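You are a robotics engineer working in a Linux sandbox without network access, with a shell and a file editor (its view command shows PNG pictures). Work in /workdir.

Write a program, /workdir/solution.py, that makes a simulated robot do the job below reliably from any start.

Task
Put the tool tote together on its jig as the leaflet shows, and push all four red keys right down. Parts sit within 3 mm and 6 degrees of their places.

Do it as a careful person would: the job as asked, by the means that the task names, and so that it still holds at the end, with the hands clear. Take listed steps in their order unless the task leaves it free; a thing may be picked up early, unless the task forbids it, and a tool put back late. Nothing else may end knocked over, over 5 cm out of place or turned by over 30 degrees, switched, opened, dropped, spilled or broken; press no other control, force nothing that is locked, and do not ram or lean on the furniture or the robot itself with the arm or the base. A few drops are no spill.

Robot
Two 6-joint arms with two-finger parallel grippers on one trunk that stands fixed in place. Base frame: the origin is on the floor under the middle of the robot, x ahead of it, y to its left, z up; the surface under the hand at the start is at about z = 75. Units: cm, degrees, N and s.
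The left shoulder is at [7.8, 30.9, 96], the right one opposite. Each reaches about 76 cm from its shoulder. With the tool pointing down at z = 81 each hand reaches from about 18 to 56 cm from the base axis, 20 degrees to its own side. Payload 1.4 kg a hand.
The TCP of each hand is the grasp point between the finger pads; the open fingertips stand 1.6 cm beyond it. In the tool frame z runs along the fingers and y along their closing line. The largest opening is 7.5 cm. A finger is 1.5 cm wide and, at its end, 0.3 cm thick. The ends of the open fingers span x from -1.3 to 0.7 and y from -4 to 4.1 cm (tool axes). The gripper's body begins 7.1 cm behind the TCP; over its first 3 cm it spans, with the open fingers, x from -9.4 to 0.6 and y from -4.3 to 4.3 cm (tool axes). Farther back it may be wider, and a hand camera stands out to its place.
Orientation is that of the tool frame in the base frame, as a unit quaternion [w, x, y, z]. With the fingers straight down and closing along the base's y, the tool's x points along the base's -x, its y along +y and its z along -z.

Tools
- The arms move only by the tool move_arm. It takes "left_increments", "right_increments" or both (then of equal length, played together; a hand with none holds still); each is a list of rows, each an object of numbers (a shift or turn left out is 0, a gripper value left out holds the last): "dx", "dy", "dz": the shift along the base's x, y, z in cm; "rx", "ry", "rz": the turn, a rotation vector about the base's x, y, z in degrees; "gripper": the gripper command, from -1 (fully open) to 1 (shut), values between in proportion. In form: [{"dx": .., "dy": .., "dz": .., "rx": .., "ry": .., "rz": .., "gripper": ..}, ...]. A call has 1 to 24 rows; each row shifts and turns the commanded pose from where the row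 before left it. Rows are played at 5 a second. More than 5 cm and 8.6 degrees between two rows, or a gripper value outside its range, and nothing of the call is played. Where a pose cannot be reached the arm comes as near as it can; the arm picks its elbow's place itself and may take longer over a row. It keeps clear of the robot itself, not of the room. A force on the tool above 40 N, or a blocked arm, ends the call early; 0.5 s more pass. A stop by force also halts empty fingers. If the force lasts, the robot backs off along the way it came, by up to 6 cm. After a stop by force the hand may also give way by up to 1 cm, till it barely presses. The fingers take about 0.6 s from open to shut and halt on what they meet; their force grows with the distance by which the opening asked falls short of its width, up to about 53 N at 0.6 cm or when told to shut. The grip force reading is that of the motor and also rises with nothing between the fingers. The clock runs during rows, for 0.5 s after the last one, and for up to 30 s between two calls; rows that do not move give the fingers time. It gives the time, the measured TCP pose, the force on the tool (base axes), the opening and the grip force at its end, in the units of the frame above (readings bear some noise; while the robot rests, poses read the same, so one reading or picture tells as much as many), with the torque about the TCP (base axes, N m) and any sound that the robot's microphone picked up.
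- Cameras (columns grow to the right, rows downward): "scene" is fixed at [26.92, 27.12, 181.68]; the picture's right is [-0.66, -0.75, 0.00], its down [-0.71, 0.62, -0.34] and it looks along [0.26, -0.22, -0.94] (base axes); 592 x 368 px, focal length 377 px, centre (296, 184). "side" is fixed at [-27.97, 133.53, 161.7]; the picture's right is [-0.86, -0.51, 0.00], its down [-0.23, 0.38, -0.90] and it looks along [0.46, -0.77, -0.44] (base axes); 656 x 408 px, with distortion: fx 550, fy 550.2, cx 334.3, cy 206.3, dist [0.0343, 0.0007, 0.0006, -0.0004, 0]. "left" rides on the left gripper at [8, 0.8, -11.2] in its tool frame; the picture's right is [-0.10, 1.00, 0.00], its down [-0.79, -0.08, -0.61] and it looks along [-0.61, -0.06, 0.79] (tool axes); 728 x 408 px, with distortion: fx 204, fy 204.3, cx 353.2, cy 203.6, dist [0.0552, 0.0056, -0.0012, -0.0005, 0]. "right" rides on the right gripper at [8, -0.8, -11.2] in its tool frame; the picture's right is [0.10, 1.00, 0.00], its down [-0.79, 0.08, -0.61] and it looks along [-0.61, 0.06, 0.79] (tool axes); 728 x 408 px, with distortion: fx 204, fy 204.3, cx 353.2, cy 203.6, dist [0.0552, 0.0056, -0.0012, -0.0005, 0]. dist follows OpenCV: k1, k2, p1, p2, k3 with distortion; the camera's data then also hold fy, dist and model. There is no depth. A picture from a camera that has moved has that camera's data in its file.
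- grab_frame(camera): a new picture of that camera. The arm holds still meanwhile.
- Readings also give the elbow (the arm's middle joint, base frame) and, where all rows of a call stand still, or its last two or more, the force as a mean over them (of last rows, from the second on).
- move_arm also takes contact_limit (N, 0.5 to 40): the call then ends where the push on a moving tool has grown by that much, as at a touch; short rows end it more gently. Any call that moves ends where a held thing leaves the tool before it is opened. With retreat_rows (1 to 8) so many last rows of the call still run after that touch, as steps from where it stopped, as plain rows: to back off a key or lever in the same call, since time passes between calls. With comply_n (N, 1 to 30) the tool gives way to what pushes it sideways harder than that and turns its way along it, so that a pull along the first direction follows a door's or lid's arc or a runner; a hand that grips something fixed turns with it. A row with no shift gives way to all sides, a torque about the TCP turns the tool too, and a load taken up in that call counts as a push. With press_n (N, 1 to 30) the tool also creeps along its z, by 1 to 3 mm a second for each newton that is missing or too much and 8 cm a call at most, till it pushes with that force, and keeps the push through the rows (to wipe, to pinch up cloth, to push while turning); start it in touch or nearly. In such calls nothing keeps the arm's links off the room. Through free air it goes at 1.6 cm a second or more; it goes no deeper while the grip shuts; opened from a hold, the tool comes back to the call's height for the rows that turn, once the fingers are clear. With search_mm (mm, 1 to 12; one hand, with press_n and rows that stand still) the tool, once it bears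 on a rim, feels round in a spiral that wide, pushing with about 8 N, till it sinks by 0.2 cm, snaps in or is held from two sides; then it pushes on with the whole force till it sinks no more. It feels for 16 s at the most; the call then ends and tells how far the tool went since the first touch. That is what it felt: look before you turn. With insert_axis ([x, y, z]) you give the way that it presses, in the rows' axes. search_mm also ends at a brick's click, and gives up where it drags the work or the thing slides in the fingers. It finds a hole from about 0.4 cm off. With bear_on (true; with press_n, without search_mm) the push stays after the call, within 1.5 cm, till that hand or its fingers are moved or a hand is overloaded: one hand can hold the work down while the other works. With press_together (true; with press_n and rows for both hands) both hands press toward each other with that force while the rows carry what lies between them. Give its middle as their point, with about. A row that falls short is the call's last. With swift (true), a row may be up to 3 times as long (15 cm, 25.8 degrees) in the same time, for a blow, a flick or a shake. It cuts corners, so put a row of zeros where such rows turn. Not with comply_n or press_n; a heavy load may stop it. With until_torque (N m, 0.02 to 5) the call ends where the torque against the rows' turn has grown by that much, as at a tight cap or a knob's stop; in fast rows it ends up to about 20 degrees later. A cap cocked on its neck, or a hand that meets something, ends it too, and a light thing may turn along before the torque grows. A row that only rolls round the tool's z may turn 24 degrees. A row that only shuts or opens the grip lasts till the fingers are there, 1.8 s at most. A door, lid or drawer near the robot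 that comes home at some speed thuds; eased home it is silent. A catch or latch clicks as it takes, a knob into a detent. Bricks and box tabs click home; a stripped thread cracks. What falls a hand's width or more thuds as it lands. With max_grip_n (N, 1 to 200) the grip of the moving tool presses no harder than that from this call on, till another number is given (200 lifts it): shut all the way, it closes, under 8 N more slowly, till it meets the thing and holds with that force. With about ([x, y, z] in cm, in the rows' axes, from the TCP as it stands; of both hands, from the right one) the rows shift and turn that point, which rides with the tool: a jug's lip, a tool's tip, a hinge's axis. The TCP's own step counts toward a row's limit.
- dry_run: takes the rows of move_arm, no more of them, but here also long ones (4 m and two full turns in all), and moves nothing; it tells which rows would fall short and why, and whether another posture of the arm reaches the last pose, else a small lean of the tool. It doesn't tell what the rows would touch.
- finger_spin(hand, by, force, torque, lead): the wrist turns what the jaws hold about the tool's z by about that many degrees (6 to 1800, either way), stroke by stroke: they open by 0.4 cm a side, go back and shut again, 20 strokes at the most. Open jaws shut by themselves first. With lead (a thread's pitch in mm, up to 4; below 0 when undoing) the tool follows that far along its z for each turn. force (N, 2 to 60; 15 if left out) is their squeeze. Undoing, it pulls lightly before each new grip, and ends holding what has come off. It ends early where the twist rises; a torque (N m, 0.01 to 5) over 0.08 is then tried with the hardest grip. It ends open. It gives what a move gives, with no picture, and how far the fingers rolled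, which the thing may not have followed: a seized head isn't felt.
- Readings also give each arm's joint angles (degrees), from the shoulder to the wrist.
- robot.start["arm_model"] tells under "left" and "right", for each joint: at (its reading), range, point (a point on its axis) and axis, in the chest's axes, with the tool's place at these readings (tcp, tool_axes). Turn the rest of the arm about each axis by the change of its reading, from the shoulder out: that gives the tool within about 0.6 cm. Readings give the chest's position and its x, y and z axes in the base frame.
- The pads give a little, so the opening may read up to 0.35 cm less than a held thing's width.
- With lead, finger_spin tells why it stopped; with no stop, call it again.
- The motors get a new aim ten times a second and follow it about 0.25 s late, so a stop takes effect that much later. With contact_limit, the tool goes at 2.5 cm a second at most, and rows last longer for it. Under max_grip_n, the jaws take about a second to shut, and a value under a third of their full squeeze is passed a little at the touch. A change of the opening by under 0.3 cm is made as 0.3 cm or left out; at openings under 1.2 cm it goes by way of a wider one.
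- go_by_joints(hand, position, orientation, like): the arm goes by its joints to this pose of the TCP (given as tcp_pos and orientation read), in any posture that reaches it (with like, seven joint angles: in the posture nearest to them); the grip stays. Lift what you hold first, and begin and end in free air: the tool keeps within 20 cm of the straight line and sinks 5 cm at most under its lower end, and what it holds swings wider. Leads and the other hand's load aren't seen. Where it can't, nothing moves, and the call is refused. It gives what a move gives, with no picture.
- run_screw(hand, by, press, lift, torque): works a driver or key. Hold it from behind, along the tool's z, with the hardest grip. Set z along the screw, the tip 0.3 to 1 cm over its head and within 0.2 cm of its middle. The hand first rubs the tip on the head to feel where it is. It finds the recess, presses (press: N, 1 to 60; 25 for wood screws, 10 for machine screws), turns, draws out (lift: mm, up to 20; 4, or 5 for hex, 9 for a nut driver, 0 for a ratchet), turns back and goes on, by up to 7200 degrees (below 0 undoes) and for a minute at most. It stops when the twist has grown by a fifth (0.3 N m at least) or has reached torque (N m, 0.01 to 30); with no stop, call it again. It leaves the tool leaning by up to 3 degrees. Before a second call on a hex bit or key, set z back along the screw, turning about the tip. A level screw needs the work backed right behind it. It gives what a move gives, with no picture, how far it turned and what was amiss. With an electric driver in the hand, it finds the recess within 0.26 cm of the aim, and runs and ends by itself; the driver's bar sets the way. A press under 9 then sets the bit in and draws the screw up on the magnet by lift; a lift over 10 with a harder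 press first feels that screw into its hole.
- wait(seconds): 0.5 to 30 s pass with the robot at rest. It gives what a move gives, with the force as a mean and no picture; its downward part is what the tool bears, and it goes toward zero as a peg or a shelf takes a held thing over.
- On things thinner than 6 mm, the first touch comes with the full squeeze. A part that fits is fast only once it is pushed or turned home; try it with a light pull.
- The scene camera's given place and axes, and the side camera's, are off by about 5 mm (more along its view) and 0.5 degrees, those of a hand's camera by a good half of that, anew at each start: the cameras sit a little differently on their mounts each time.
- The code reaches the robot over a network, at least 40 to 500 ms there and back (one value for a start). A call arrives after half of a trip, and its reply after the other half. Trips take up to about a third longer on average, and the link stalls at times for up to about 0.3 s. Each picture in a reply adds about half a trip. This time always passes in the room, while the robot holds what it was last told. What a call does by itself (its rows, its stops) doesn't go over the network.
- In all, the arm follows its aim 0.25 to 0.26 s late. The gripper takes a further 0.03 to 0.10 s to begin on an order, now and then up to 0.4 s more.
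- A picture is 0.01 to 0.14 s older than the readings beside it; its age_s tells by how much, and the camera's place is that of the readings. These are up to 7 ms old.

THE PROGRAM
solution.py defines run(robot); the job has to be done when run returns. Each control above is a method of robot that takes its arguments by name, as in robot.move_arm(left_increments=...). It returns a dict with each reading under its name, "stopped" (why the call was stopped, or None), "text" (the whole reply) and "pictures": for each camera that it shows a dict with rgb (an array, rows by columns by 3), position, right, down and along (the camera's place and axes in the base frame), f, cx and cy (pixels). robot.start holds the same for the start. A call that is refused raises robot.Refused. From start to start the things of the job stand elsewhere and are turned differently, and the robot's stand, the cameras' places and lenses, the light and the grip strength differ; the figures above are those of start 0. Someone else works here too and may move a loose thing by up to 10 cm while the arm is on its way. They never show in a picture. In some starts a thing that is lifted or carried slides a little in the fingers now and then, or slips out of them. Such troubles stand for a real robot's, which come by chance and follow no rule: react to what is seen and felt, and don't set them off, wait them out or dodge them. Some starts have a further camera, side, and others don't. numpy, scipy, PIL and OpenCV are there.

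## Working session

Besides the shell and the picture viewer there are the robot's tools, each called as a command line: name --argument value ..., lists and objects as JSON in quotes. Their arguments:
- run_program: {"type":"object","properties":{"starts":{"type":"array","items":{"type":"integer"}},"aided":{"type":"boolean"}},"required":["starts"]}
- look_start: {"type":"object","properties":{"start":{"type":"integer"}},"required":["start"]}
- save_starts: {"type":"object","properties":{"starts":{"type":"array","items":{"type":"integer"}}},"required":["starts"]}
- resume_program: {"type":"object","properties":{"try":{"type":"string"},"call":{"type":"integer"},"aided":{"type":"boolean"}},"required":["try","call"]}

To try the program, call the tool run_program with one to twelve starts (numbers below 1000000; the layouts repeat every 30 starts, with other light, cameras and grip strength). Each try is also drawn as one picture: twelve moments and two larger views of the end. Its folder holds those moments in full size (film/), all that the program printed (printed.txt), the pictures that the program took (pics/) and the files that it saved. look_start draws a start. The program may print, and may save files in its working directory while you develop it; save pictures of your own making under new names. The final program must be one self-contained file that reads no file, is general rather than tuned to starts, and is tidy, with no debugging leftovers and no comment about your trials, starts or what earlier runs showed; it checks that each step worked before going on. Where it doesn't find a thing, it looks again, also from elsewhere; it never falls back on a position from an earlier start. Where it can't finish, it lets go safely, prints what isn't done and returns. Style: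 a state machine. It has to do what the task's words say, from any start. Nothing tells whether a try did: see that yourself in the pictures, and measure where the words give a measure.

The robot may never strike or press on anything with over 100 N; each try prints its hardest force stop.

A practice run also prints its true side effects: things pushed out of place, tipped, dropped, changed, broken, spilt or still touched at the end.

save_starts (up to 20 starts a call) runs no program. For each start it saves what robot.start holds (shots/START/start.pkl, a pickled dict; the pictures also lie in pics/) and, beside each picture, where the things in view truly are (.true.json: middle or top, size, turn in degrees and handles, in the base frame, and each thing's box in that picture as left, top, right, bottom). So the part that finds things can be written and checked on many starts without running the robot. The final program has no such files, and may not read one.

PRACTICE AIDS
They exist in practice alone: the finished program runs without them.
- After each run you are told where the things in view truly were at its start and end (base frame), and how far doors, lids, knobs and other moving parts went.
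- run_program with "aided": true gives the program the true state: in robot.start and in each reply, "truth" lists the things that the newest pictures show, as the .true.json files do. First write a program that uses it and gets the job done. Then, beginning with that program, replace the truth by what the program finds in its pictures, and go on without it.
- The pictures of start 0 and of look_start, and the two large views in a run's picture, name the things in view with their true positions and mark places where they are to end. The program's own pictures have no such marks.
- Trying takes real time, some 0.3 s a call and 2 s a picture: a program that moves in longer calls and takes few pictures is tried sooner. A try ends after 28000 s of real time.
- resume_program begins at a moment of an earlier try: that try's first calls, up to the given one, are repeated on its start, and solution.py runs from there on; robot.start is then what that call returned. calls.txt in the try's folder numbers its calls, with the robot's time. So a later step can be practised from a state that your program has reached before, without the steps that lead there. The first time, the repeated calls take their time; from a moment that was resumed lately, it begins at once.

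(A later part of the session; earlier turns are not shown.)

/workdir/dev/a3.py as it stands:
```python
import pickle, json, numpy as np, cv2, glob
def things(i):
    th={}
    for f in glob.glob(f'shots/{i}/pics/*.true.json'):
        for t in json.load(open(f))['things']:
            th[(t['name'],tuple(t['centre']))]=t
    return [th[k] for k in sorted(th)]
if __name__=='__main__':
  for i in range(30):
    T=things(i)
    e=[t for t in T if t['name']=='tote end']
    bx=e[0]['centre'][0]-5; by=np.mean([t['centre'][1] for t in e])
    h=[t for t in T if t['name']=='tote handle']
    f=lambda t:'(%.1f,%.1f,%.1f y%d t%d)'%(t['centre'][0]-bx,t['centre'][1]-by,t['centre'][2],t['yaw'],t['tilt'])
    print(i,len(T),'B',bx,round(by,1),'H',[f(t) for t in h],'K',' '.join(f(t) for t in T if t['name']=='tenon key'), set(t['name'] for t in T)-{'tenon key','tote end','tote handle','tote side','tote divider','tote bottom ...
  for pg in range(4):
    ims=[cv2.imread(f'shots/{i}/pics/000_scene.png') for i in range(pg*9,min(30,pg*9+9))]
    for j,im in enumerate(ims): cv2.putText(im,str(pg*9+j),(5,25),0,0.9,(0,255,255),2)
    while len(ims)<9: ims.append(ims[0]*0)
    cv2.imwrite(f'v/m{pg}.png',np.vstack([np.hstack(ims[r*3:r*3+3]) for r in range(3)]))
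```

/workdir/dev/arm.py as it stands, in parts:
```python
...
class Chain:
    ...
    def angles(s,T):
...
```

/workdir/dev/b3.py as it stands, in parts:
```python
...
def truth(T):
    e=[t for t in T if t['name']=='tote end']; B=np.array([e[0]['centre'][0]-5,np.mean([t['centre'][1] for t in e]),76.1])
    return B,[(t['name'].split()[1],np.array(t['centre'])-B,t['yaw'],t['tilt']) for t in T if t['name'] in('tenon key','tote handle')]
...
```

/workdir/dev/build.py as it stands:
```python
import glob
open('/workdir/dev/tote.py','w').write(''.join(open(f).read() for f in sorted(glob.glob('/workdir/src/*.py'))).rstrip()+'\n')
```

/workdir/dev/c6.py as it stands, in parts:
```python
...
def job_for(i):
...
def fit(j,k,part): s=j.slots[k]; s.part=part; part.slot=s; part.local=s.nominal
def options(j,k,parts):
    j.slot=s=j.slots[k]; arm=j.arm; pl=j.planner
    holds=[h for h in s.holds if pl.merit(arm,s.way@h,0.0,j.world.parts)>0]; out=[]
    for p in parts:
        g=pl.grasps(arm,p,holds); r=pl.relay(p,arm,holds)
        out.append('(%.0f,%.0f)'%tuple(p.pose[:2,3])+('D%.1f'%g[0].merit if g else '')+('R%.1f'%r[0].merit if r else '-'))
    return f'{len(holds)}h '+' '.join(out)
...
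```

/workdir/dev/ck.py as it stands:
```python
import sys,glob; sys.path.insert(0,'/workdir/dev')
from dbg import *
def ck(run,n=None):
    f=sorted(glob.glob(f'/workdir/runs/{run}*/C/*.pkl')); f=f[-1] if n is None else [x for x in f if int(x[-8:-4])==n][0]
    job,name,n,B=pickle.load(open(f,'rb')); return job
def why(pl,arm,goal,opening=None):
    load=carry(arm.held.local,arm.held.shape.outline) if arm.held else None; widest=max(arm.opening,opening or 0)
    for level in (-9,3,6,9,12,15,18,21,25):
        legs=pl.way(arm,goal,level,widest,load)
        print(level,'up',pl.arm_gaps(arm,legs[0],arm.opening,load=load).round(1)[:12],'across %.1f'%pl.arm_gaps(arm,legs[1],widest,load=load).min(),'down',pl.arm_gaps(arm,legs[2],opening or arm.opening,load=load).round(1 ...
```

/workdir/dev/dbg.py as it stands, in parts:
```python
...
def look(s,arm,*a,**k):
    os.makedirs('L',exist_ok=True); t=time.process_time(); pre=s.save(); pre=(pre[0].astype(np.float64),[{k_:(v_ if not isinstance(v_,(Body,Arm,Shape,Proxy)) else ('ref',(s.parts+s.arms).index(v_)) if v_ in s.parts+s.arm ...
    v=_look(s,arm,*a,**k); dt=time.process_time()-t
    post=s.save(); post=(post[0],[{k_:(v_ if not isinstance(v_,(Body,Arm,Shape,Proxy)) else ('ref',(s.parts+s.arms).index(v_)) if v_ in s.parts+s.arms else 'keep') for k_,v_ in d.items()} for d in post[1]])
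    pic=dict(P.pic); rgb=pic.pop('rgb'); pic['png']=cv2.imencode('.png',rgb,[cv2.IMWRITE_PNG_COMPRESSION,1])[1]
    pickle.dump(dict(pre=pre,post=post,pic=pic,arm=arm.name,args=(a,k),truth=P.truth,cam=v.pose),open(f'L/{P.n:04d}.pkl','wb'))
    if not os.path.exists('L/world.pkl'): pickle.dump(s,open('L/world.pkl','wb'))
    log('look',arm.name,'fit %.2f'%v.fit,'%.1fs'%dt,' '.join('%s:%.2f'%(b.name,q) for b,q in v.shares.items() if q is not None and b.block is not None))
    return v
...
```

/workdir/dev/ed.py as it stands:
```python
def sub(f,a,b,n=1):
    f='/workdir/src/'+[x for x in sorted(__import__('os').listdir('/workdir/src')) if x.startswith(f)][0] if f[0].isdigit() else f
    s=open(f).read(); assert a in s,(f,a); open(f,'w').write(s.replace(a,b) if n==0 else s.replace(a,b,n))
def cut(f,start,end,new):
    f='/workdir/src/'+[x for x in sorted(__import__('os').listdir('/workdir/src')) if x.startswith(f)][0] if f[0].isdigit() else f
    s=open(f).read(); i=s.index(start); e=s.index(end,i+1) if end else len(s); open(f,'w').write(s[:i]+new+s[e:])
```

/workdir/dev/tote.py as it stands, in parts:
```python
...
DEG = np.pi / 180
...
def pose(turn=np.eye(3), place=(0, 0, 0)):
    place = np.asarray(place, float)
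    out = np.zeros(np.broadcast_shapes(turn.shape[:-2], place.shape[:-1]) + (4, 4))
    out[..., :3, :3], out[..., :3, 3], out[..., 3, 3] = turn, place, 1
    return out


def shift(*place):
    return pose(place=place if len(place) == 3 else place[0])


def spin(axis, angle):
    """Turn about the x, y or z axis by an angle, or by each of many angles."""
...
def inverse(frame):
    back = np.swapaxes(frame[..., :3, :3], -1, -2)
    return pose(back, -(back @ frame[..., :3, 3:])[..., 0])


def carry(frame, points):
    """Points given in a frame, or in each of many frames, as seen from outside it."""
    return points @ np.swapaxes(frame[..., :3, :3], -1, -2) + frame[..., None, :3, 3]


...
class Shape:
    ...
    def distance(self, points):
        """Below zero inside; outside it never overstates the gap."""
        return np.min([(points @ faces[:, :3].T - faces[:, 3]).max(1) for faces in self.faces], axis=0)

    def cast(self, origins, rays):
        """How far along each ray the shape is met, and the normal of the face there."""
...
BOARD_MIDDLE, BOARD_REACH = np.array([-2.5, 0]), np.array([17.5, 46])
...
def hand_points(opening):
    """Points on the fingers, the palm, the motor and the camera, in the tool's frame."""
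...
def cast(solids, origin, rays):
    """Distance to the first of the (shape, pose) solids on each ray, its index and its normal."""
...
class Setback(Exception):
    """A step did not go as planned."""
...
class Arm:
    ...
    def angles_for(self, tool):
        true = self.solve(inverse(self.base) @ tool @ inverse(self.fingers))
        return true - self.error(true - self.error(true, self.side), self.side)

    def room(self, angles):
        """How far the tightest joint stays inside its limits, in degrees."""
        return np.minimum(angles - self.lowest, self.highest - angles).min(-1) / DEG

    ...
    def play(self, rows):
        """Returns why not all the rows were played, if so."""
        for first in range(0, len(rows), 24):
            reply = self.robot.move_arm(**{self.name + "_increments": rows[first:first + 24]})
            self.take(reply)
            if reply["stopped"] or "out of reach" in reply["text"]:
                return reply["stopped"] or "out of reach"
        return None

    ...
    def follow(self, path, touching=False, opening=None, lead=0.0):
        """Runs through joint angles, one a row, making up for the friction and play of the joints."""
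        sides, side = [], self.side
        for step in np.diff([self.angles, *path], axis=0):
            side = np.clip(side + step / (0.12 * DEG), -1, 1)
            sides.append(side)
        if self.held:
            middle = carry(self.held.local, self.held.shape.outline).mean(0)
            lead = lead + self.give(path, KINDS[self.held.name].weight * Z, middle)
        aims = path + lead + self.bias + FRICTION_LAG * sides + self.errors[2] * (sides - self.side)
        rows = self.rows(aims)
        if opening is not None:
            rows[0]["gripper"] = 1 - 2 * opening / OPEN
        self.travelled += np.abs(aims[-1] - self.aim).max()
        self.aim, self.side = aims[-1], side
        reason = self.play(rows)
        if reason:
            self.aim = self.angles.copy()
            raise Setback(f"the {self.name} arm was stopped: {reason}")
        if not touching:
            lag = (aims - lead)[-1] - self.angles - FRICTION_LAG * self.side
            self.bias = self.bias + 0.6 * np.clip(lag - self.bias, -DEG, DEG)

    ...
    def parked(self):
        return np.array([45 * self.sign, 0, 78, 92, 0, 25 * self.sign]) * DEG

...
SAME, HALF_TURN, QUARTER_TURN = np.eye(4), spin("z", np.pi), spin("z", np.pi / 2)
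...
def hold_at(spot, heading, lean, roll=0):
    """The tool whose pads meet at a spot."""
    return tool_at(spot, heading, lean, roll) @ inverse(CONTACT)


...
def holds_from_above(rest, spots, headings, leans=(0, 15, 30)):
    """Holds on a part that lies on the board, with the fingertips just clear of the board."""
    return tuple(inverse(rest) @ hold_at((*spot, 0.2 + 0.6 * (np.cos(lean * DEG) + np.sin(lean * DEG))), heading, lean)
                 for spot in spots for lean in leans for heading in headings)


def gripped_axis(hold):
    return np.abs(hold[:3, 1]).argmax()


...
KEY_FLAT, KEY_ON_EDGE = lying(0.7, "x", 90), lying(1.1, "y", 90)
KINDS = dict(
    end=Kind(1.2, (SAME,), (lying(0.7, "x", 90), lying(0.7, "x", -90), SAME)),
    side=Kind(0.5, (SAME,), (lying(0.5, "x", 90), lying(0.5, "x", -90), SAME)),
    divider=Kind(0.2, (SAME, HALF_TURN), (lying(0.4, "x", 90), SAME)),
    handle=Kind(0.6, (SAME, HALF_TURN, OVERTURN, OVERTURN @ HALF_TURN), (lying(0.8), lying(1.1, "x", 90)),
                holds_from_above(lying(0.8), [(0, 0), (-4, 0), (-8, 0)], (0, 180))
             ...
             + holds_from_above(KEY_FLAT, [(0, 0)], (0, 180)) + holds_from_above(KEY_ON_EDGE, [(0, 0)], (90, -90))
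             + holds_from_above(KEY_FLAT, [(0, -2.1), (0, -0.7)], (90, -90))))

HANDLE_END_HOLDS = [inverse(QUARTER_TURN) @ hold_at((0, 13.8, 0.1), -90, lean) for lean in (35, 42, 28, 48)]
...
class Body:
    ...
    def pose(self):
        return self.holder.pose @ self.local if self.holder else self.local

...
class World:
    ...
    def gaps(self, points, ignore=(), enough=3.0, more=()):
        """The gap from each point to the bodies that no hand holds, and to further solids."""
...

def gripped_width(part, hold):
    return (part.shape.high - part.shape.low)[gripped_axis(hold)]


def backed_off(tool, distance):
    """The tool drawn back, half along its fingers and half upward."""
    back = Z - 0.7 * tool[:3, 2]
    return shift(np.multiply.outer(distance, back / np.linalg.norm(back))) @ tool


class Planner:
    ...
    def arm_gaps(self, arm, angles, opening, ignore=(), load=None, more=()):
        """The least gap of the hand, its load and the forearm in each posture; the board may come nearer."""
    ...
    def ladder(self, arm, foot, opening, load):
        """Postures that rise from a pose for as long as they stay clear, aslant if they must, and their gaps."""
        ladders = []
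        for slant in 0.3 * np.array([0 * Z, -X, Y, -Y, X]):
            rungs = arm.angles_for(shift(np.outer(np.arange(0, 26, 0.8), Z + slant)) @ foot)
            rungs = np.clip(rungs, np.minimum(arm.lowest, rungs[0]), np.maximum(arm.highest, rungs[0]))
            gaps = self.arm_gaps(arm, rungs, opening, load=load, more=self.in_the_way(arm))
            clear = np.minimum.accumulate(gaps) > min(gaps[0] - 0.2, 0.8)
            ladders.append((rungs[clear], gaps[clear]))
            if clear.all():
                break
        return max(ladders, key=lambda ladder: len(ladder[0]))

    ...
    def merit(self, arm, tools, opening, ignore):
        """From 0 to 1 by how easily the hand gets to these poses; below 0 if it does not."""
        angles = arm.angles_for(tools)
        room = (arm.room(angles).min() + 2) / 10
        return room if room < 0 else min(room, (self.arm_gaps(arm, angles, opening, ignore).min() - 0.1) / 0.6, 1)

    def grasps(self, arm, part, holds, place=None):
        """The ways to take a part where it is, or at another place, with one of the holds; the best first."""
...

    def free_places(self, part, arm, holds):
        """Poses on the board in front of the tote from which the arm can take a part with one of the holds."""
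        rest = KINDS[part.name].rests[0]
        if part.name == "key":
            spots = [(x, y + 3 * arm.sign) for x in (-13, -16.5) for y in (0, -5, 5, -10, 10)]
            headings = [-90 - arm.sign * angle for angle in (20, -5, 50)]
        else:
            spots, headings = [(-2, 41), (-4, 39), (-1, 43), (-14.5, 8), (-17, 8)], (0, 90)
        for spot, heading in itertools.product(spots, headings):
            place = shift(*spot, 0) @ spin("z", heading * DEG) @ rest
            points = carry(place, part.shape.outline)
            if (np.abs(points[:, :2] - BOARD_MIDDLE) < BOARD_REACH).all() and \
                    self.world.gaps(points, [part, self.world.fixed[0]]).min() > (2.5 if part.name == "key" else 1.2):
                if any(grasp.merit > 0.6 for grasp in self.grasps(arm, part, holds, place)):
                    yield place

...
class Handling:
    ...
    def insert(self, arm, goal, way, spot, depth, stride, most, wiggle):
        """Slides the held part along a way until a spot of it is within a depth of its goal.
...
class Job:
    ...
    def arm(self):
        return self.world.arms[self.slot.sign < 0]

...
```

View /workdir/start0/pics/000_scene.png

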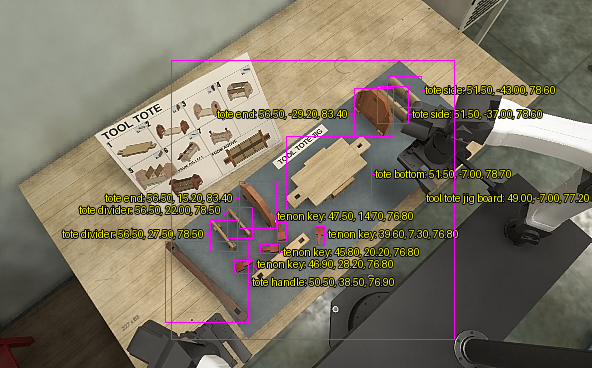

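```bash
cd /workdir; ls runs/021_start0 runs/021_start0/film; cat dev/b3.py | head -30; python - <<'E'
import sys; sys.path.insert(0,'dev')
from b3 import *
for i in range(30):
    B,tr=truth(things(i))
    print(i,B[:2].round(1),' '.join('%s(%.1f,%.1f,%.1f y%.0f t%.0f)'%(n[0],*p,yaw,tilt) for n,p,yaw,tilt in tr))
E
```

```text
runs/021_start0:
C
K.pkl
L
calls.txt
film
film.png
log.txt
pics
printed.txt
solution.py

runs/021_start0/film:
00_791s.png
01_836s.png
02_836s.png
03_880s.png
04_927s.png
05_981s.png
06_981s.png
07_1033s.png
08_1089s.png
09_1148s.png
10_1148s.png
11_1159s.png
import sys; sys.path.insert(0,'dev')
from dbg import *
from b1 import kit
from a3 import things
KS,HS=key_shape(),handle_shape()
def start_world(i,hand='left'):
    st=pickle.load(open(f'shots/{i}/start.pkl','rb')); f,p=kit()
    p+=[Body('handle',HS)]+[Body('key',KS) for _ in range(4)]
    w=World(f,p); n=6*len(p)
    class Rb:
        start=st
        def grab_frame(s,camera): return dict(pictures=st['pictures'])
    base,sc=w.find_jig(View(st['pictures']['scene']))
    w.arms=[Arm(Rb(),h,base,n+k*len(Arm.DOUBT)) for k,h in enumerate(('left','right'))]
    for b in p[:7]: w.loosen([b],spread((.15,.06,.01),(.3,.1,.4)))
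    return w
def truth(T):
    e=[t for t in T if t['name']=='tote end']; B=np.array([e[0]['centre'][0]-5,np.mean([t['centre'][1] for t in e]),76.1])
    return B,[(t['name'].split()[1],np.array(t['centre'])-B,t['yaw'],t['tilt']) for t in T if t['name'] in('tenon key','tote handle')]
if __name__=='__main__':
  out={}
  for i in range(30):
    w=start_world(i); L=w.arms[0]; v=w.look(L,True); B,tr=truth(things(i)); ks=iter(w.parts[8:])
    for n,p,yaw,tilt in tr:
        if n=='handle': w.assume(w.parts[7],shift(p)@spin('z',yaw*DEG),spread(.1,1))
        elif tilt>80 and p[2]<.9: w.assume(next(ks),shift(p)@spin('z',(yaw+90)*DEG)@spin('x',-90*DEG),spread(.1,1))
    so=w.solids(L); g=v.grid(1); reach,wh,_=cast(so,v.pose[:3,3],v.rays(g.reshape(-1,2))); names=np.array([s.material for s,_ in so]+['none'])[wh].reshape(g.shape[:2])
    out[i]={m:v.tone[cv2.erode((names==m).astype(np.uint8),np.ones((3,3)))>0][::3] for m in TONES}
    print(i,'%.2f'%v.fit,(L.mount[:3,3]-(8,.8,-11.2)),*[m[:3]+str(np.median(out[i][m],0)) for m in('blue','pine','cherry','red','walnut') if len(out[i][m])])
  pickle.dump(out,open('dev/tones.pkl','wb'))
0 [51.5 -7. ] k(-11.9,14.3,0.7 y135 t90) k(-5.7,27.2,0.7 y57 t90) k(-4.6,35.2,0.7 y-107 t90) k(-4.0,21.7,0.7 y-30 t90) h(-1.0,45.5,0.8 y-172 t0)
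1 [46.5 -2. ] k(-18.5,23.2,0.7 y-2 t90) k(-16.6,29.5,0.7 y20 t90) k(-9.7,9.2,0.7 y80 t90) k(-4.4,26.4,0.7 y-148 t90) h(-1.0,41.0,0.8 y0 t0)
2 [51.5 -2. ] k(-18.5,22.3,0.7 y-11 t90) k(-18.1,25.8,0.7 y-81 t90) k(-12.0,17.2,0.7 y86 t90) k(-7.1,32.6,0.7 y97 t90) h(-9.0,45.7,0.8 y7 t0)
3 [51.5  3. ] k(-20.2,23.8,0.7 y0 t113) k(-17.8,29.0,0.7 y166 t90) k(-10.1,10.9,0.7 y-65 t90) k(-2.3,33.4,0.7 y-32 t90) h(-1.0,41.0,0.8 y0 t0)
4 [51.5 -2. ] k(-18.1,25.9,0.7 y-99 t90) k(-10.0,24.1,2.8 y-90 t0) k(-5.8,21.8,0.7 y135 t90) k(-5.6,36.6,0.7 y-13 t90) h(-1.0,41.0,0.8 y0 t0)
5 [46.5 -2. ] k(-19.2,26.3,0.7 y-167 t90) k(-14.8,22.3,0.7 y16 t90) k(-10.0,28.9,2.8 y-90 t0) k(0.1,32.1,0.7 y178 t90) h(-0.8,46.1,0.8 y35 t7)
6 [ 51.5 -12. ] k(-18.1,9.7,0.7 y-117 t90) k(-15.9,35.9,0.7 y58 t90) k(-13.8,25.6,0.7 y-139 t90) k(-10.0,28.9,2.8 y-90 t0) h(1.3,46.2,0.8 y151 t8)
7 [46.5 -2. ] k(-19.7,20.5,0.7 y-9 t90) k(-15.7,30.6,0.7 y-109 t90) k(-15.3,23.9,0.7 y91 t90) k(-7.3,27.6,0.7 y-86 t90) h(1.8,46.4,0.8 y145 t7)
8 [51.5 -7. ] k(-15.0,16.5,0.7 y-88 t90) k(-5.8,31.7,0.7 y108 t90) k(-3.9,22.7,0.7 y15 t90) k(3.3,25.8,0.7 y-29 t90) h(-6.4,44.2,0.8 y-176 t0)
9 [51.5 -2. ] k(-14.7,22.5,0.7 y39 t90) k(-9.1,45.5,0.7 y91 t90) k(-6.9,35.6,0.7 y-118 t90) k(-5.8,24.1,0.7 y107 t90) h(-1.0,41.0,0.8 y0 t0)
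10 [51.5 -2. ] k(-15.4,27.5,0.7 y-92 t90) k(-15.3,19.4,0.7 y108 t90) k(-5.7,34.7,1.1 y92 t90) k(-5.5,23.3,0.7 y108 t90) h(-6.6,44.2,0.8 y7 t0)
11 [46.5 -2. ] k(-13.5,21.8,0.7 y-43 t90) k(-11.3,9.8,0.7 y129 t90) k(-5.1,25.0,0.7 y166 t90) k(-2.9,33.9,0.7 y-93 t90) h(-5.9,40.9,0.8 y-7 t0)
12 [51.5  3. ] k(-19.4,16.3,0.7 y-79 t90) k(-13.8,23.5,0.7 y-70 t90) k(-6.3,27.8,0.7 y49 t90) k(-2.0,31.4,0.7 y97 t90) h(-1.9,44.2,0.8 y-154 t0)
13 [51.5 -2. ] k(-17.6,17.9,0.7 y-157 t90) k(-15.2,28.9,0.7 y82 t90) k(-7.3,32.7,0.7 y107 t90) k(-7.1,25.2,0.7 y120 t90) h(-1.0,41.0,0.8 y0 t0)
14 [51.5 -7. ] k(-16.6,31.9,0.7 y-159 t90) k(-15.2,18.3,0.7 y-142 t90) k(-14.3,27.4,0.7 y108 t90) k(-5.5,24.6,0.7 y146 t90) h(2.2,44.1,0.8 y0 t0)
15 [ 51.5 -12. ] k(-18.4,28.4,0.7 y6 t90) k(-17.3,14.1,0.7 y-35 t90) k(-13.8,30.3,0.7 y69 t90) k(-3.1,34.2,0.7 y166 t90) h(-8.5,44.5,0.8 y155 t0)
16 [46.5 -2. ] k(-18.5,33.4,0.7 y154 t90) k(-16.5,23.4,0.7 y-153 t90) k(-12.0,8.3,0.7 y154 t90) k(-5.9,28.4,0.7 y-134 t90) h(-0.3,41.8,0.8 y166 t0)
17 [51.5 -2. ] k(-19.7,23.1,0.7 y179 t90) k(-17.2,15.5,0.7 y128 t90) k(-6.6,25.7,0.7 y-87 t90) k(-4.8,36.2,0.7 y158 t90) h(4.8,47.7,0.2 y-2 t31)
18 [51.5 -2. ] k(-10.9,10.7,0.7 y177 t90) k(-10.0,28.9,2.8 y-90 t0) k(-5.8,30.8,0.7 y-74 t90) k(-5.3,25.9,0.7 y143 t90) h(-7.3,41.6,0.8 y169 t0)
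19 [51.5 -2. ] k(-16.3,33.6,0.7 y-62 t90) k(-10.0,24.1,2.8 y-90 t0) k(-5.8,19.1,0.7 y96 t90) k(-3.4,27.0,0.7 y-116 t90) h(-2.0,45.9,0.8 y149 t0)
20 [51.5 -2. ] k(-6.3,31.5,0.7 y56 t90) k(-5.8,20.4,0.7 y20 t90) k(-2.4,34.8,0.7 y116 t90) k(0.0,25.7,0.7 y144 t90) h(-4.8,46.9,0.7 y22 t9)
21 [51.5 -2. ] k(-14.2,22.1,0.7 y39 t90) k(-6.9,34.1,0.7 y-100 t90) k(-5.9,26.7,0.7 y54 t90) k(-3.9,43.3,0.7 y172 t90) h(-14.8,40.8,0.8 y86 t0)
22 [51.5  3. ] k(-19.2,19.7,0.7 y178 t90) k(-17.6,32.5,0.7 y2 t90) k(-13.7,21.8,0.7 y108 t90) k(-5.4,29.3,0.7 y-87 t90) h(-1.0,41.0,0.8 y0 t0)
23 [46.5 -2. ] k(-19.7,22.0,0.7 y178 t90) k(-19.6,31.6,0.7 y20 t90) k(-10.3,36.9,0.7 y-1 t90) k(-4.7,21.8,1.1 y-92 t90) h(-1.0,41.0,0.8 y0 t0)
24 [51.5 -7. ] k(-13.2,34.4,0.7 y-110 t90) k(-10.0,15.0,0.7 y-31 t90) k(-6.1,27.7,0.7 y1 t90) k(-5.5,23.5,0.7 y-90 t90) h(-7.9,44.4,0.8 y-175 t0)
25 [51.5 -2. ] k(-13.4,28.1,0.7 y-81 t90) k(-4.9,34.9,0.7 y-67 t90) k(-3.6,26.0,0.7 y144 t90) k(-2.5,17.8,0.7 y78 t90) h(-0.6,47.1,0.6 y12 t13)
26 [51.5 -2. ] k(-18.1,32.4,0.7 y-103 t90) k(-12.6,17.2,0.7 y95 t90) k(-5.1,24.8,0.7 y-155 t90) k(-4.4,37.6,0.7 y160 t90) h(-1.0,41.0,0.8 y0 t0)
27 [51.5  3. ] k(-17.6,23.0,0.7 y-83 t90) k(-16.1,36.4,0.7 y59 t90) k(-14.8,29.7,0.7 y-69 t90) k(-6.6,25.1,0.7 y-116 t90) h(-1.0,41.0,0.8 y0 t0)
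28 [46.5 -2. ] k(-15.0,26.2,0.7 y19 t90) k(-12.8,14.1,0.7 y-47 t90) k(-5.2,37.2,0.7 y123 t90) k(-4.1,24.2,0.7 y114 t90) h(-1.7,42.6,0.8 y-1 t0)
29 [46.5 -2. ] k(-16.4,26.0,0.7 y-85 t90) k(-14.5,30.7,0.7 y136 t90) k(-8.2,44.7,0.7 y37 t90) k(-6.0,20.0,0.7 y-98 t90) h(-1.0,41.0,0.8 y0 t0)
```

```bash
cd /workdir; grep -h '!!' runs/0*/log.txt | cut -c1-260 | tail -12; cd dev; python - <<'E'
from ck import *
j=ck('021')
for a in j.world.arms: print(a.lowest/DEG,a.highest/DEG,a.parked()/DEG,a.bias/DEG)
E
grep -h "travel . (.* 2[0-9]\.\| travel" ../runs/021_start0/log.txt | head -12; cat ../runs/021_start0/printed.txt | tail -5
```

```text
[42] !! stopped in row 3 (left hand): the held thing left the tool; the commanded pose is now the measured one ["left joints allow a turn about the tool's z of: [150.0, -90.0]", 'stopped in row 3 (left hand): the held thing left the tool; the commanded pose is
[161] !! None ['right hand out of reach, approached as far as the arm can: row 9 (row 9: the arm would meet the other arm; short by 0.9 cm and 1.0 degrees)', "right joints allow a turn about the tool's z of: [50.0, 0.0]"]
[-168.99  -84.     15.    -70.26  -83.97 -113.97] [144.01 114.   157.24  97.74  84.03 114.03] [45.  0. 78. 92.  0. 25.] [-0.05 -0.68  1.1  -0.98  0.1  -0.18]
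[-143.99  -84.     15.    -70.24  -84.05 -113.99] [169.01 114.   157.23  97.76  83.95 114.01] [-45.   0.  78.  92.   0. -25.] [-0.21 -0.45  1.24 -0.52 -0.14 -0.09]
[496]  travel r (-28.20 -43.33 27.31) miss (0.14 -0.32 0.18 | 0.0 -0.1 0.1) room 6
[499]  travel l (0.20 38.84 11.61) miss (0.15 0.16 -0.05 | 0.1 0.2 0.3) room 9
[501]  travel l (-3.06 45.23 4.42) miss (0.53 0.14 -0.01 | 0.2 -0.3 0.1) room 57
[514]  travel l (-0.07 30.16 13.34) miss (-0.13 -0.05 -0.19 | 0.0 -0.1 0.2) room 15
[517]  travel r (-18.78 3.22 20.34) miss (-0.10 0.23 -0.03 | 0.5 -0.4 -0.1) room 4
[549]  travel r (-28.18 -43.36 27.34) miss (-0.21 -0.08 0.03 | 0.1 0.2 -0.1) room 6
[552]  travel l (0.06 26.52 15.90) miss (0.14 0.13 -0.07 | 0.1 0.1 -0.1) room 16
[561]  travel r (-1.97 -6.62 20.86) miss (-0.07 0.35 0.13 | 0.3 -0.4 0.0) room 56
[590]  travel r (-28.17 -43.38 27.33) miss (-0.04 -0.18 -0.13 | 0.4 0.3 -0.1) room 6
[592]  travel l (-0.73 31.27 5.30) miss (-0.03 -0.07 0.08 | 0.2 -0.1 -0.2) room 8
[596]  travel l (-5.59 27.07 4.14) miss (0.28 -0.18 -0.14 | 0.1 0.3 -0.5) room 32
[613]  travel l (-13.01 2.95 3.28) miss (0.03 -0.14 -0.37 | 0.4 0.6 -0.2) room 25
    r=f(s,*a,**k); after(s,r,*a,**k); return r
  File "/workdir/dev/tote.py", line 689, in slide
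    raise Setback(f"the {self.name} arm cannot reach that far")
tote.Setback: the right arm cannot reach that far
```

```bash
cd /workdir; cat > dev/e1.py <<'E'
from ed import *
sub('40','''            if reply["stopped"] or "out of reach" in reply["text"]:
                return reply["stopped"] or "out of reach"''','''            if reply["stopped"] or "out of reach" in reply["text"]:
                self.aim = self.angles.copy()
                return reply["stopped"] or "out of reach"''')
sub('40','''        if reason:
            self.aim = self.angles.copy()
            raise Setback(f"the {self.name} arm was stopped: {reason}")
        if not touching:''','''        if reason and (self.held or "left the tool" not in reason):
            raise Setback(f"the {self.name} arm was stopped: {reason}")
        if reason:
            self.follow(path[np.abs(path - self.angles).sum(1).argmin():], touching, opening)
        elif not touching:''')
sub('45','''             + holds_from_above(KEY_FLAT, [(0, -2.1), (0, -0.7)], (90, -90))))''','''             + holds_from_above(KEY_FLAT, [(0, -2.1), (0, -0.7)], (90, -90))
             + holds_from_above(KEY_FLAT, [(0, 1.2)], (90,)) + holds_from_above(KEY_FLAT, [(0, 1.3)], (-90,), (30, 45))))''')
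cut('60','def gripped_width','def backed_off','''def gripped_width(part, hold):
    pads = carry(hold, np.array(list(itertools.product((-0.3, 0.15, 0.6), [0], (0.6, 1.0, 1.4)))))
    return sum(20 - part.shape.cast(pads - 20 * way, np.tile(way, (len(pads), 1)))[0].min()
               for way in (hold[:3, 1], -hold[:3, 1]))


''')
sub('60','''        for slant in 0.3 * np.array([0 * Z, -X, Y, -Y, X]):
''','''        for slant in (0 * Z, -0.3 * X, 0.3 * Y, -0.3 * Y, 0.3 * X, -foot[:3, 2]):
''')
cut('60','    def free_places',None,'''    def free_places(self, part, sign):
        """Poses on free stretches of the board, the handiest for the arm on that side first."""
        rest = KINDS[part.name].rests[0]
        if part.name == "key":
            spots = [(x, y + 3 * sign) for x in (-13, -16.5) for y in (0, -5, 5, -10, 10)]
            headings = [-90 - sign * angle for angle in (20, -5, 50, 90, -45, 135, -90, 180)]
        elif part.name == "handle":
            spots, headings = [(-2, 41), (-4, 39), (-1, 43), (-14.5, 8), (-17, 8), (-15, 0)], (0, 90, 70, 110)
        else:
            rest, spots, headings = SAME, [(-13, y * sign) for y in (8, 0, -8, 14)], (0, 180, 90, -90)
        for heading, spot in itertools.product(headings, spots):
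            place = shift(*spot, 0) @ spin("z", heading * DEG) @ rest
            points = carry(place, part.shape.outline)
            if (np.abs(points[:, :2] - BOARD_MIDDLE) < BOARD_REACH).all() and \\
                    self.world.gaps(points, [part, self.world.fixed[0]]).min() > (2.5 if part.name == "key" else 1.2):
                yield place

    def setting_down(self, arm, part, hold, place, tilts):
        """The pose in which a hand can leave a part at a place, tilted about its length if it is to roll over."""
        for turn, tilt in itertools.product(KINDS[part.name].turns, tilts):
            goal = place @ turn @ spin("z" if part.name == "key" else "x", tilt * DEG)
            goal = shift(0, 0, -carry(goal, part.shape.points)[:, 2].min()) @ goal
            tools = backed_off(goal @ hold, np.array([0, 2, 4]))
            if tools[0, 2, 2] < -0.4 and self.merit(arm, tools, gripped_width(part, hold) + 0.8, [part]) > 0.4:
                return goal
        return None

    def relay(self, part, arm, holds):
        """A grasp on a part, and where to set it down so that the arm can then take it with one of the holds;
        failing that, so that it lies in the open and better turned."""
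        lifts = [grasp for mover in self.world.arms for grasp in self.grasps(mover, part, KINDS[part.name].lifts or holds)]
        places = list(self.free_places(part, arm.sign)) if lifts else []
        handy = list(itertools.islice((place for place in places if any(
            grasp.merit > 0.6 for grasp in self.grasps(arm, part, holds, place))), 16))
        tilts = (48, -48) if abs(part.pose[2, gripped_axis(holds[0])]) > 0.7 else (0,)
        plans = []
        for choice, loss in ((handy, 0), (places, 0.4)):
            for grasp in sorted(lifts, key=lambda grasp: -grasp.merit):
                if plans and grasp.merit - loss < plans[-1][0].merit:
                    break
                goals = (self.setting_down(grasp.arm, part, grasp.hold, place, tilts) for place in choice)
                goal = next((goal for goal in goals if goal is not None), None)
                if goal is not None:
                    plans.append((grasp._replace(merit=grasp.merit - loss), goal))
        return plans[-1] if plans else None
''')
E
cd dev; python e1.py; cd ..; python dev/build.py
cat > dev/c8.py <<'E'
"""sequential planner test"""
import sys; sys.path.insert(0,'dev')
from c6 import *
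def best(j,k,parts):
    j.slot=s=j.slots[k]; arm=j.arm; pl=j.planner
    holds=[h for h in s.holds if pl.merit(arm,s.way@h,0.0,j.world.parts)>0]
    plans=[(g,None) for p in parts for g in pl.grasps(arm,p,holds)[:1]]
    if not any(g.merit>.4 for g,_ in plans): plans+=filter(None,(pl.relay(p,arm,holds) for p in parts))
    if not plans: return None,'NONE'+str([tuple(p.pose[:2,3].round()) for p in parts]).replace('np.float64','')
    g,place=max(plans,key=lambda p:p[0].merit)
    li=[i for i,h in enumerate(KINDS[g.part.name].lifts) if h is g.hold]
    return g.part,'(%.0f,%.0f)'%tuple(g.part.pose[:2,3])+('D' if place is None else 'R%d'%li[0])+':%.1f'%g.merit
for i in (map(int,sys.argv[1:]) if len(sys.argv)>1 else range(30)):
    j=job_for(i); P_=j.world.parts; t=time.time(); out=[]
    keys=P_[8:]
    for p in keys:
        pts=carry(p.pose,p.shape.outline)
        if ((np.abs(pts[:,0])<7.4)&(pts[:,1]<17.8)).any(): out.append('clear '+best(j,3,[p])[1])
    fit(j,1,P_[1]); fit(j,2,P_[2])
    for k in (3,4,9,10,11):
        if k==9:
            for a,p in zip((5,6,7,8),(4,3,5,6)): fit(j,a,P_[p])
        p,s=best(j,k,P_[7:8] if k==9 else [q for q in keys if not q.slot]); out.append(s)
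        if p: fit(j,k,p)
    print(i,*out,'%.0fs'%(time.time()-t),flush=True)
E
export OMP_NUM_THREADS=1; (python dev/c8.py $(seq 0 14) > /tmp/a.txt 2>&1 &  python dev/c8.py $(seq 15 29) > /tmp/b.txt 2>&1; wait); cat /tmp/a.txt /tmp/b.txt
```

```text
0 (-4,22)R0:1.0 (-5,35)R1:1.0 (-1,46)D:1.0 (-12,14)R15:0.8 (-6,27)R39:0.8 7s
1 (-18,23)R0:1.0 (-17,30)D:1.0 (-1,41)D:1.0 (-4,26)R1:1.0 (-10,9)D:0.6 4s
2 (-18,26)D:1.0 (-12,17)D:1.0 (-9,46)D:1.0 (-18,22)D:0.8 (-7,33)R14:0.9 1s
3 (-2,33)D:0.9 (-20,24)R0:1.0 (-1,41)D:1.0 (-10,11)D:0.9 (-18,29)R1:1.0 2s
4 (-10,24)D:0.9 (-18,26)R0:1.0 (-1,41)D:1.0 (-6,37)R15:0.9 (-6,22)R31:0.3 4s
5 (-15,22)D:1.0 (-19,26)R1:1.0 (-1,46)D:1.0 (-10,29)D:1.0 (0,32)R14:1.0 2s
6 (-16,36)D:1.0 (-18,10)R0:1.0 (1,46)D:1.0 (-10,29)D:1.0 (-14,26)R38:0.5 2s
7 (-20,20)R0:1.0 (-15,24)D:0.8 (2,46)D:1.0 (-16,31)R17:0.9 (-7,28)R15:0.1 4s
8 (-15,16)D:0.8 (-4,23)R0:1.0 (-6,44)D:1.0 (-6,32)R14:1.0 (3,26)R39:0.9 3s
9 (-15,22)D:1.0 (-9,46)R0:1.0 (-1,41)D:1.0 (-6,24)R14:1.0 (-7,36)R1:1.0 3s
10 (-15,28)D:0.8 (-15,19)D:0.5 (-7,44)D:1.0 (-6,23)R14:1.0 (-6,35)R20:0.9 1s
11 (-14,22)D:0.9 (-5,25)R1:1.0 (-6,41)D:1.0 (-3,34)R0:1.0 (-11,10)R15:0.5 5s
12 (-19,16)D:1.0 (-2,31)R18:0.9 (-2,44)D:1.0 (-14,24)D:0.7 (-6,28)R39:0.6 3s
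13 (-15,29)R2:1.0 (-18,18)R1:1.0 (-1,41)D:1.0 (-7,33)R14:0.7 (-7,25)R27:-0.1 5s
14 (-15,18)R32:0.9 (-6,25)R1:1.0 (2,44)D:1.0 (-17,32)R17:0.8 (-14,27)R18:0.9 6s
15 (-18,28)D:1.0 (-17,14)D:1.0 (-8,44)D:1.0 (-14,30)R6:0.7 (-3,34)R1:1.0 2s
16 (-12,8)R0:1.0 (-18,33)R1:1.0 (-0,42)D:1.0 (-16,23)R17:0.8 (-6,28)R1:1.0 5s
17 (-17,16)R2:1.0 (-20,23)R1:1.0 (5,48)D:0.4 (-5,36)R14:1.0 (-7,26)R15:0.5 6s
18 (-10,29)D:0.9 (-5,26)R1:1.0 (-7,42)D:1.0 (-6,31)R15:0.9 (-11,11)R7:0.6 5s
19 clear (-6,19)R39:0.0 (-16,34)D:1.0 (-3,27)R0:1.0 (-2,46)D:1.0 (-10,24)D:0.9 (-6,19)R41:-0.0 3s
20 (0,26)R14:1.0 (-2,35)R18:0.9 (-5,47)D:0.9 (-6,20)R39:0.9 (-6,32)R39:0.5 6s
21 (-14,22)D:1.0 (-4,43)R1:1.0 (-15,41)D:1.0 (-6,27)R39:0.8 (-7,34)R27:0.4 4s
22 (-18,32)D:0.7 (-19,20)R1:1.0 (-1,41)D:1.0 (-5,29)R15:0.9 (-14,22)R41:0.4 4s
23 (-20,32)R0:1.0 (-20,22)R1:1.0 (-1,41)D:1.0 (-5,22)R13:1.0 (-10,37)R14:1.0 4s
24 (-13,34)R17:0.9 (-6,24)R38:0.8 (-8,44)D:1.0 (-6,28)R32:0.9 (-10,15)R40:-0.1 7s
25 clear NONE[((-2.0), (18.0))] (-5,35)D:0.7 (-4,26)R3:0.9 (-1,47)D:0.8 (-13,28)R19:0.6 (-2,18)R42:0.1 5s
26 (-18,32)R0:1.0 (-13,17)D:0.9 (-1,41)R9:1.0 (-4,38)R14:1.0 (-5,25)R3:0.9 4s
27 (-18,23)D:1.0 (-16,36)R0:1.0 (-1,41)D:1.0 (-15,30)D:1.0 (-7,25)R27:0.2 2s
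28 (-15,26)D:0.9 (-5,37)R3:1.0 (-2,43)D:1.0 (-13,14)D:0.9 (-4,24)R18:0.7 2s
29 clear (-6,20)R39:0.3 (-6,20)R15:0.9 (-16,26)R38:0.9 (-1,41)D:1.0 (-8,45)D:1.0 (-14,31)R41:0.5 5s
```

```bash
cd /workdir; cat > dev/c9.py <<'E'
"""what do varied holds gain"""
import sys; sys.path.insert(0,'dev')
from c6 import *
cases=[(4,-6,22,2),(6,-14,26,2),(7,-7,28,2),(11,-11,10,2),(13,-7,25,2),(17,-7,26,2),(19,-6,19,0),(19,-6,19,1),(21,-7,34,2),(22,-14,22,2),(24,-10,15,2),(24,-10,15,0),(25,-2,18,0),(27,-7,25,2),(29,-6,20,0)]
H=[];L=[]
for name,spot,hs,ls in (('head',(0,-1.3),(90,-90),(-12,0,15,30,45,58)),('headend',(0,-2.1),(90,-90),(-12,0,15,30,45)),('shank',(0,1.2),(90,-90),(-12,0,15,30,45,58)),('len',(0,0),(0,180),(-12,0,15,30,45,58))):
  for h in hs:
    for l in ls:
      for dev in (0,-20,20):
        for tilt in (0,-14,14):
          if name=='len' and tilt: continue
          z=0.2+0.6*(np.cos(l*DEG)+abs(np.sin(l*DEG)))+(0.4 if name[0]=='h' else .25)*(tilt!=0)
          T=shift(*spot,z)@spin('z',(h+dev)*DEG)@spin('x',tilt*DEG)@spin('z',-(h+dev)*DEG)@hold_at((0,0,0),h+dev,l)
          H.append(inverse(KEY_FLAT)@T); L.append((name,h,l,dev,tilt))
W=dict(head=2.2,headend=2.2,shank=1.0,len=5.2)
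for i,x,y,st in cases:
    j=job_for(i); P_=j.world.parts; pl=j.planner
    p=min(P_[8:],key=lambda p:np.hypot(p.pose[0,3]-x,p.pose[1,3]-y))
    if st>=1: fit(j,1,P_[1]); fit(j,2,P_[2])
    if st>=2:
        for a,q in zip((5,6,7,8,9),(4,3,5,6,7)): fit(j,a,P_[q])
        for q in P_[8:]:
            if q is not p: q.known=False
    res=[]
    for arm in j.world.arms:
      for h,l in zip(H,L):
        for turn in KINDS['key'].turns:
            tool=p.pose@turn@h
            if tool[2,2]>-.4: continue
            tools=backed_off(tool,np.array([0,1,2,3.5])); ang=arm.angles_for(tools); room=arm.room(ang).min()
            if room<0: continue
            op=W[l[0]]+1.4
            own=p.shape.distance(carry(turn@h,hand_points(op))).min()
            if own<.15: continue
            res.append((pl.arm_gaps(arm,ang,op,[p]).min()-(0 if l[3:]==(0,0) else .01),room,arm.name[0],l,own))
    res.sort(key=lambda r:-min(r[0],.78,r[1]*.1+.3))
    f=lambda r:'g%.2f r%.0f %s %s own%.1f'%r
    a=[r for r in res if r[3][3:]==(0,0)]; b=[r for r in res if r[3][4]==0]
    print(i,x,y,st,'|',a and f(a[0]),'|',b and f(b[0]),'|',res and f(res[0]),flush=True)
E
OMP_NUM_THREADS=1 python dev/c9.py
```

```text
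4 -6 22 2 | g0.64 r59 l ('headend', -90, 30, 0, 0) own0.7 | g0.68 r11 l ('len', 0, -12, -20, 0) own0.4 | g0.69 r44 l ('headend', -90, 15, 20, -14) own0.2
6 -14 26 2 | g0.81 r17 l ('shank', 90, -12, 0, 0) own0.6 | g0.81 r17 l ('shank', 90, -12, 0, 0) own0.6 | g0.81 r17 l ('shank', 90, -12, 0, 0) own0.6
7 -7 28 2 | g0.44 r38 l ('len', 180, 0, 0, 0) own0.7 | g0.44 r38 l ('len', 180, 0, 0, 0) own0.7 | g0.44 r38 l ('len', 180, 0, 0, 0) own0.7
11 -11 10 2 | g0.81 r23 l ('len', 180, -12, 0, 0) own0.7 | g0.81 r23 l ('len', 180, -12, 0, 0) own0.7 | g0.81 r23 l ('len', 180, -12, 0, 0) own0.7
13 -7 25 2 | g-0.01 r30 l ('headend', -90, 0, 0, 0) own0.7 | g0.22 r31 l ('len', 0, 0, -20, 0) own0.5 | g0.51 r16 l ('headend', -90, 0, 20, -14) own0.2
17 -7 26 2 | g0.81 r9 l ('len', 180, -12, 0, 0) own0.7 | g0.81 r9 l ('len', 180, -12, 0, 0) own0.7 | g0.81 r9 l ('len', 180, -12, 0, 0) own0.7
19 -6 19 0 | g0.37 r28 l ('headend', -90, 0, 0, 0) own0.7 | g0.58 r44 l ('headend', -90, 15, 20, 0) own0.3 | g0.70 r41 l ('headend', -90, 0, 20, 14) own0.3
19 -6 19 1 | g0.63 r49 l ('len', 0, 15, 0, 0) own0.7 | g0.63 r49 l ('len', 0, 15, 0, 0) own0.7 | g0.69 r26 l ('shank', -90, 15, 20, -14) own0.2
21 -7 34 2 | g0.43 r11 l ('len', 180, -12, 0, 0) own0.7 | g0.80 r20 l ('headend', -90, -12, -20, 0) own0.3 | g0.80 r20 l ('headend', -90, -12, -20, 0) own0.3
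22 -14 22 2 | g0.76 r33 l ('shank', -90, 45, 0, 0) own0.6 | g0.77 r28 l ('len', 0, 30, -20, 0) own0.4 | g0.77 r28 l ('len', 0, 30, -20, 0) own0.4
24 -10 15 2 | g0.19 r56 l ('shank', 90, 30, 0, 0) own0.3 | g0.80 r14 l ('len', 180, -12, 20, 0) own0.4 | g0.80 r14 l ('len', 180, -12, 20, 0) own0.4
24 -10 15 0 | g0.80 r22 l ('shank', 90, 0, 0, 0) own0.7 | g0.80 r22 l ('shank', 90, 0, 0, 0) own0.7 | g0.80 r22 l ('shank', 90, 0, 0, 0) own0.7
25 -2 18 0 | g0.02 r28 l ('shank', -90, 15, 0, 0) own0.3 | g0.08 r35 l ('head', -90, 15, 20, 0) own0.3 | g0.69 r35 l ('shank', -90, 0, 0, 14) own0.2
27 -7 25 2 | g0.48 r23 l ('headend', -90, -12, 0, 0) own0.7 | g0.80 r15 l ('headend', -90, -12, -20, 0) own0.3 | g0.80 r15 l ('headend', -90, -12, -20, 0) own0.3
29 -6 20 0 | g0.51 r39 l ('len', 180, 30, 0, 0) own0.7 | g0.51 r39 l ('len', 180, 30, 0, 0) own0.7 | g0.69 r18 l ('shank', 90, 0, 20, -14) own0.2
```

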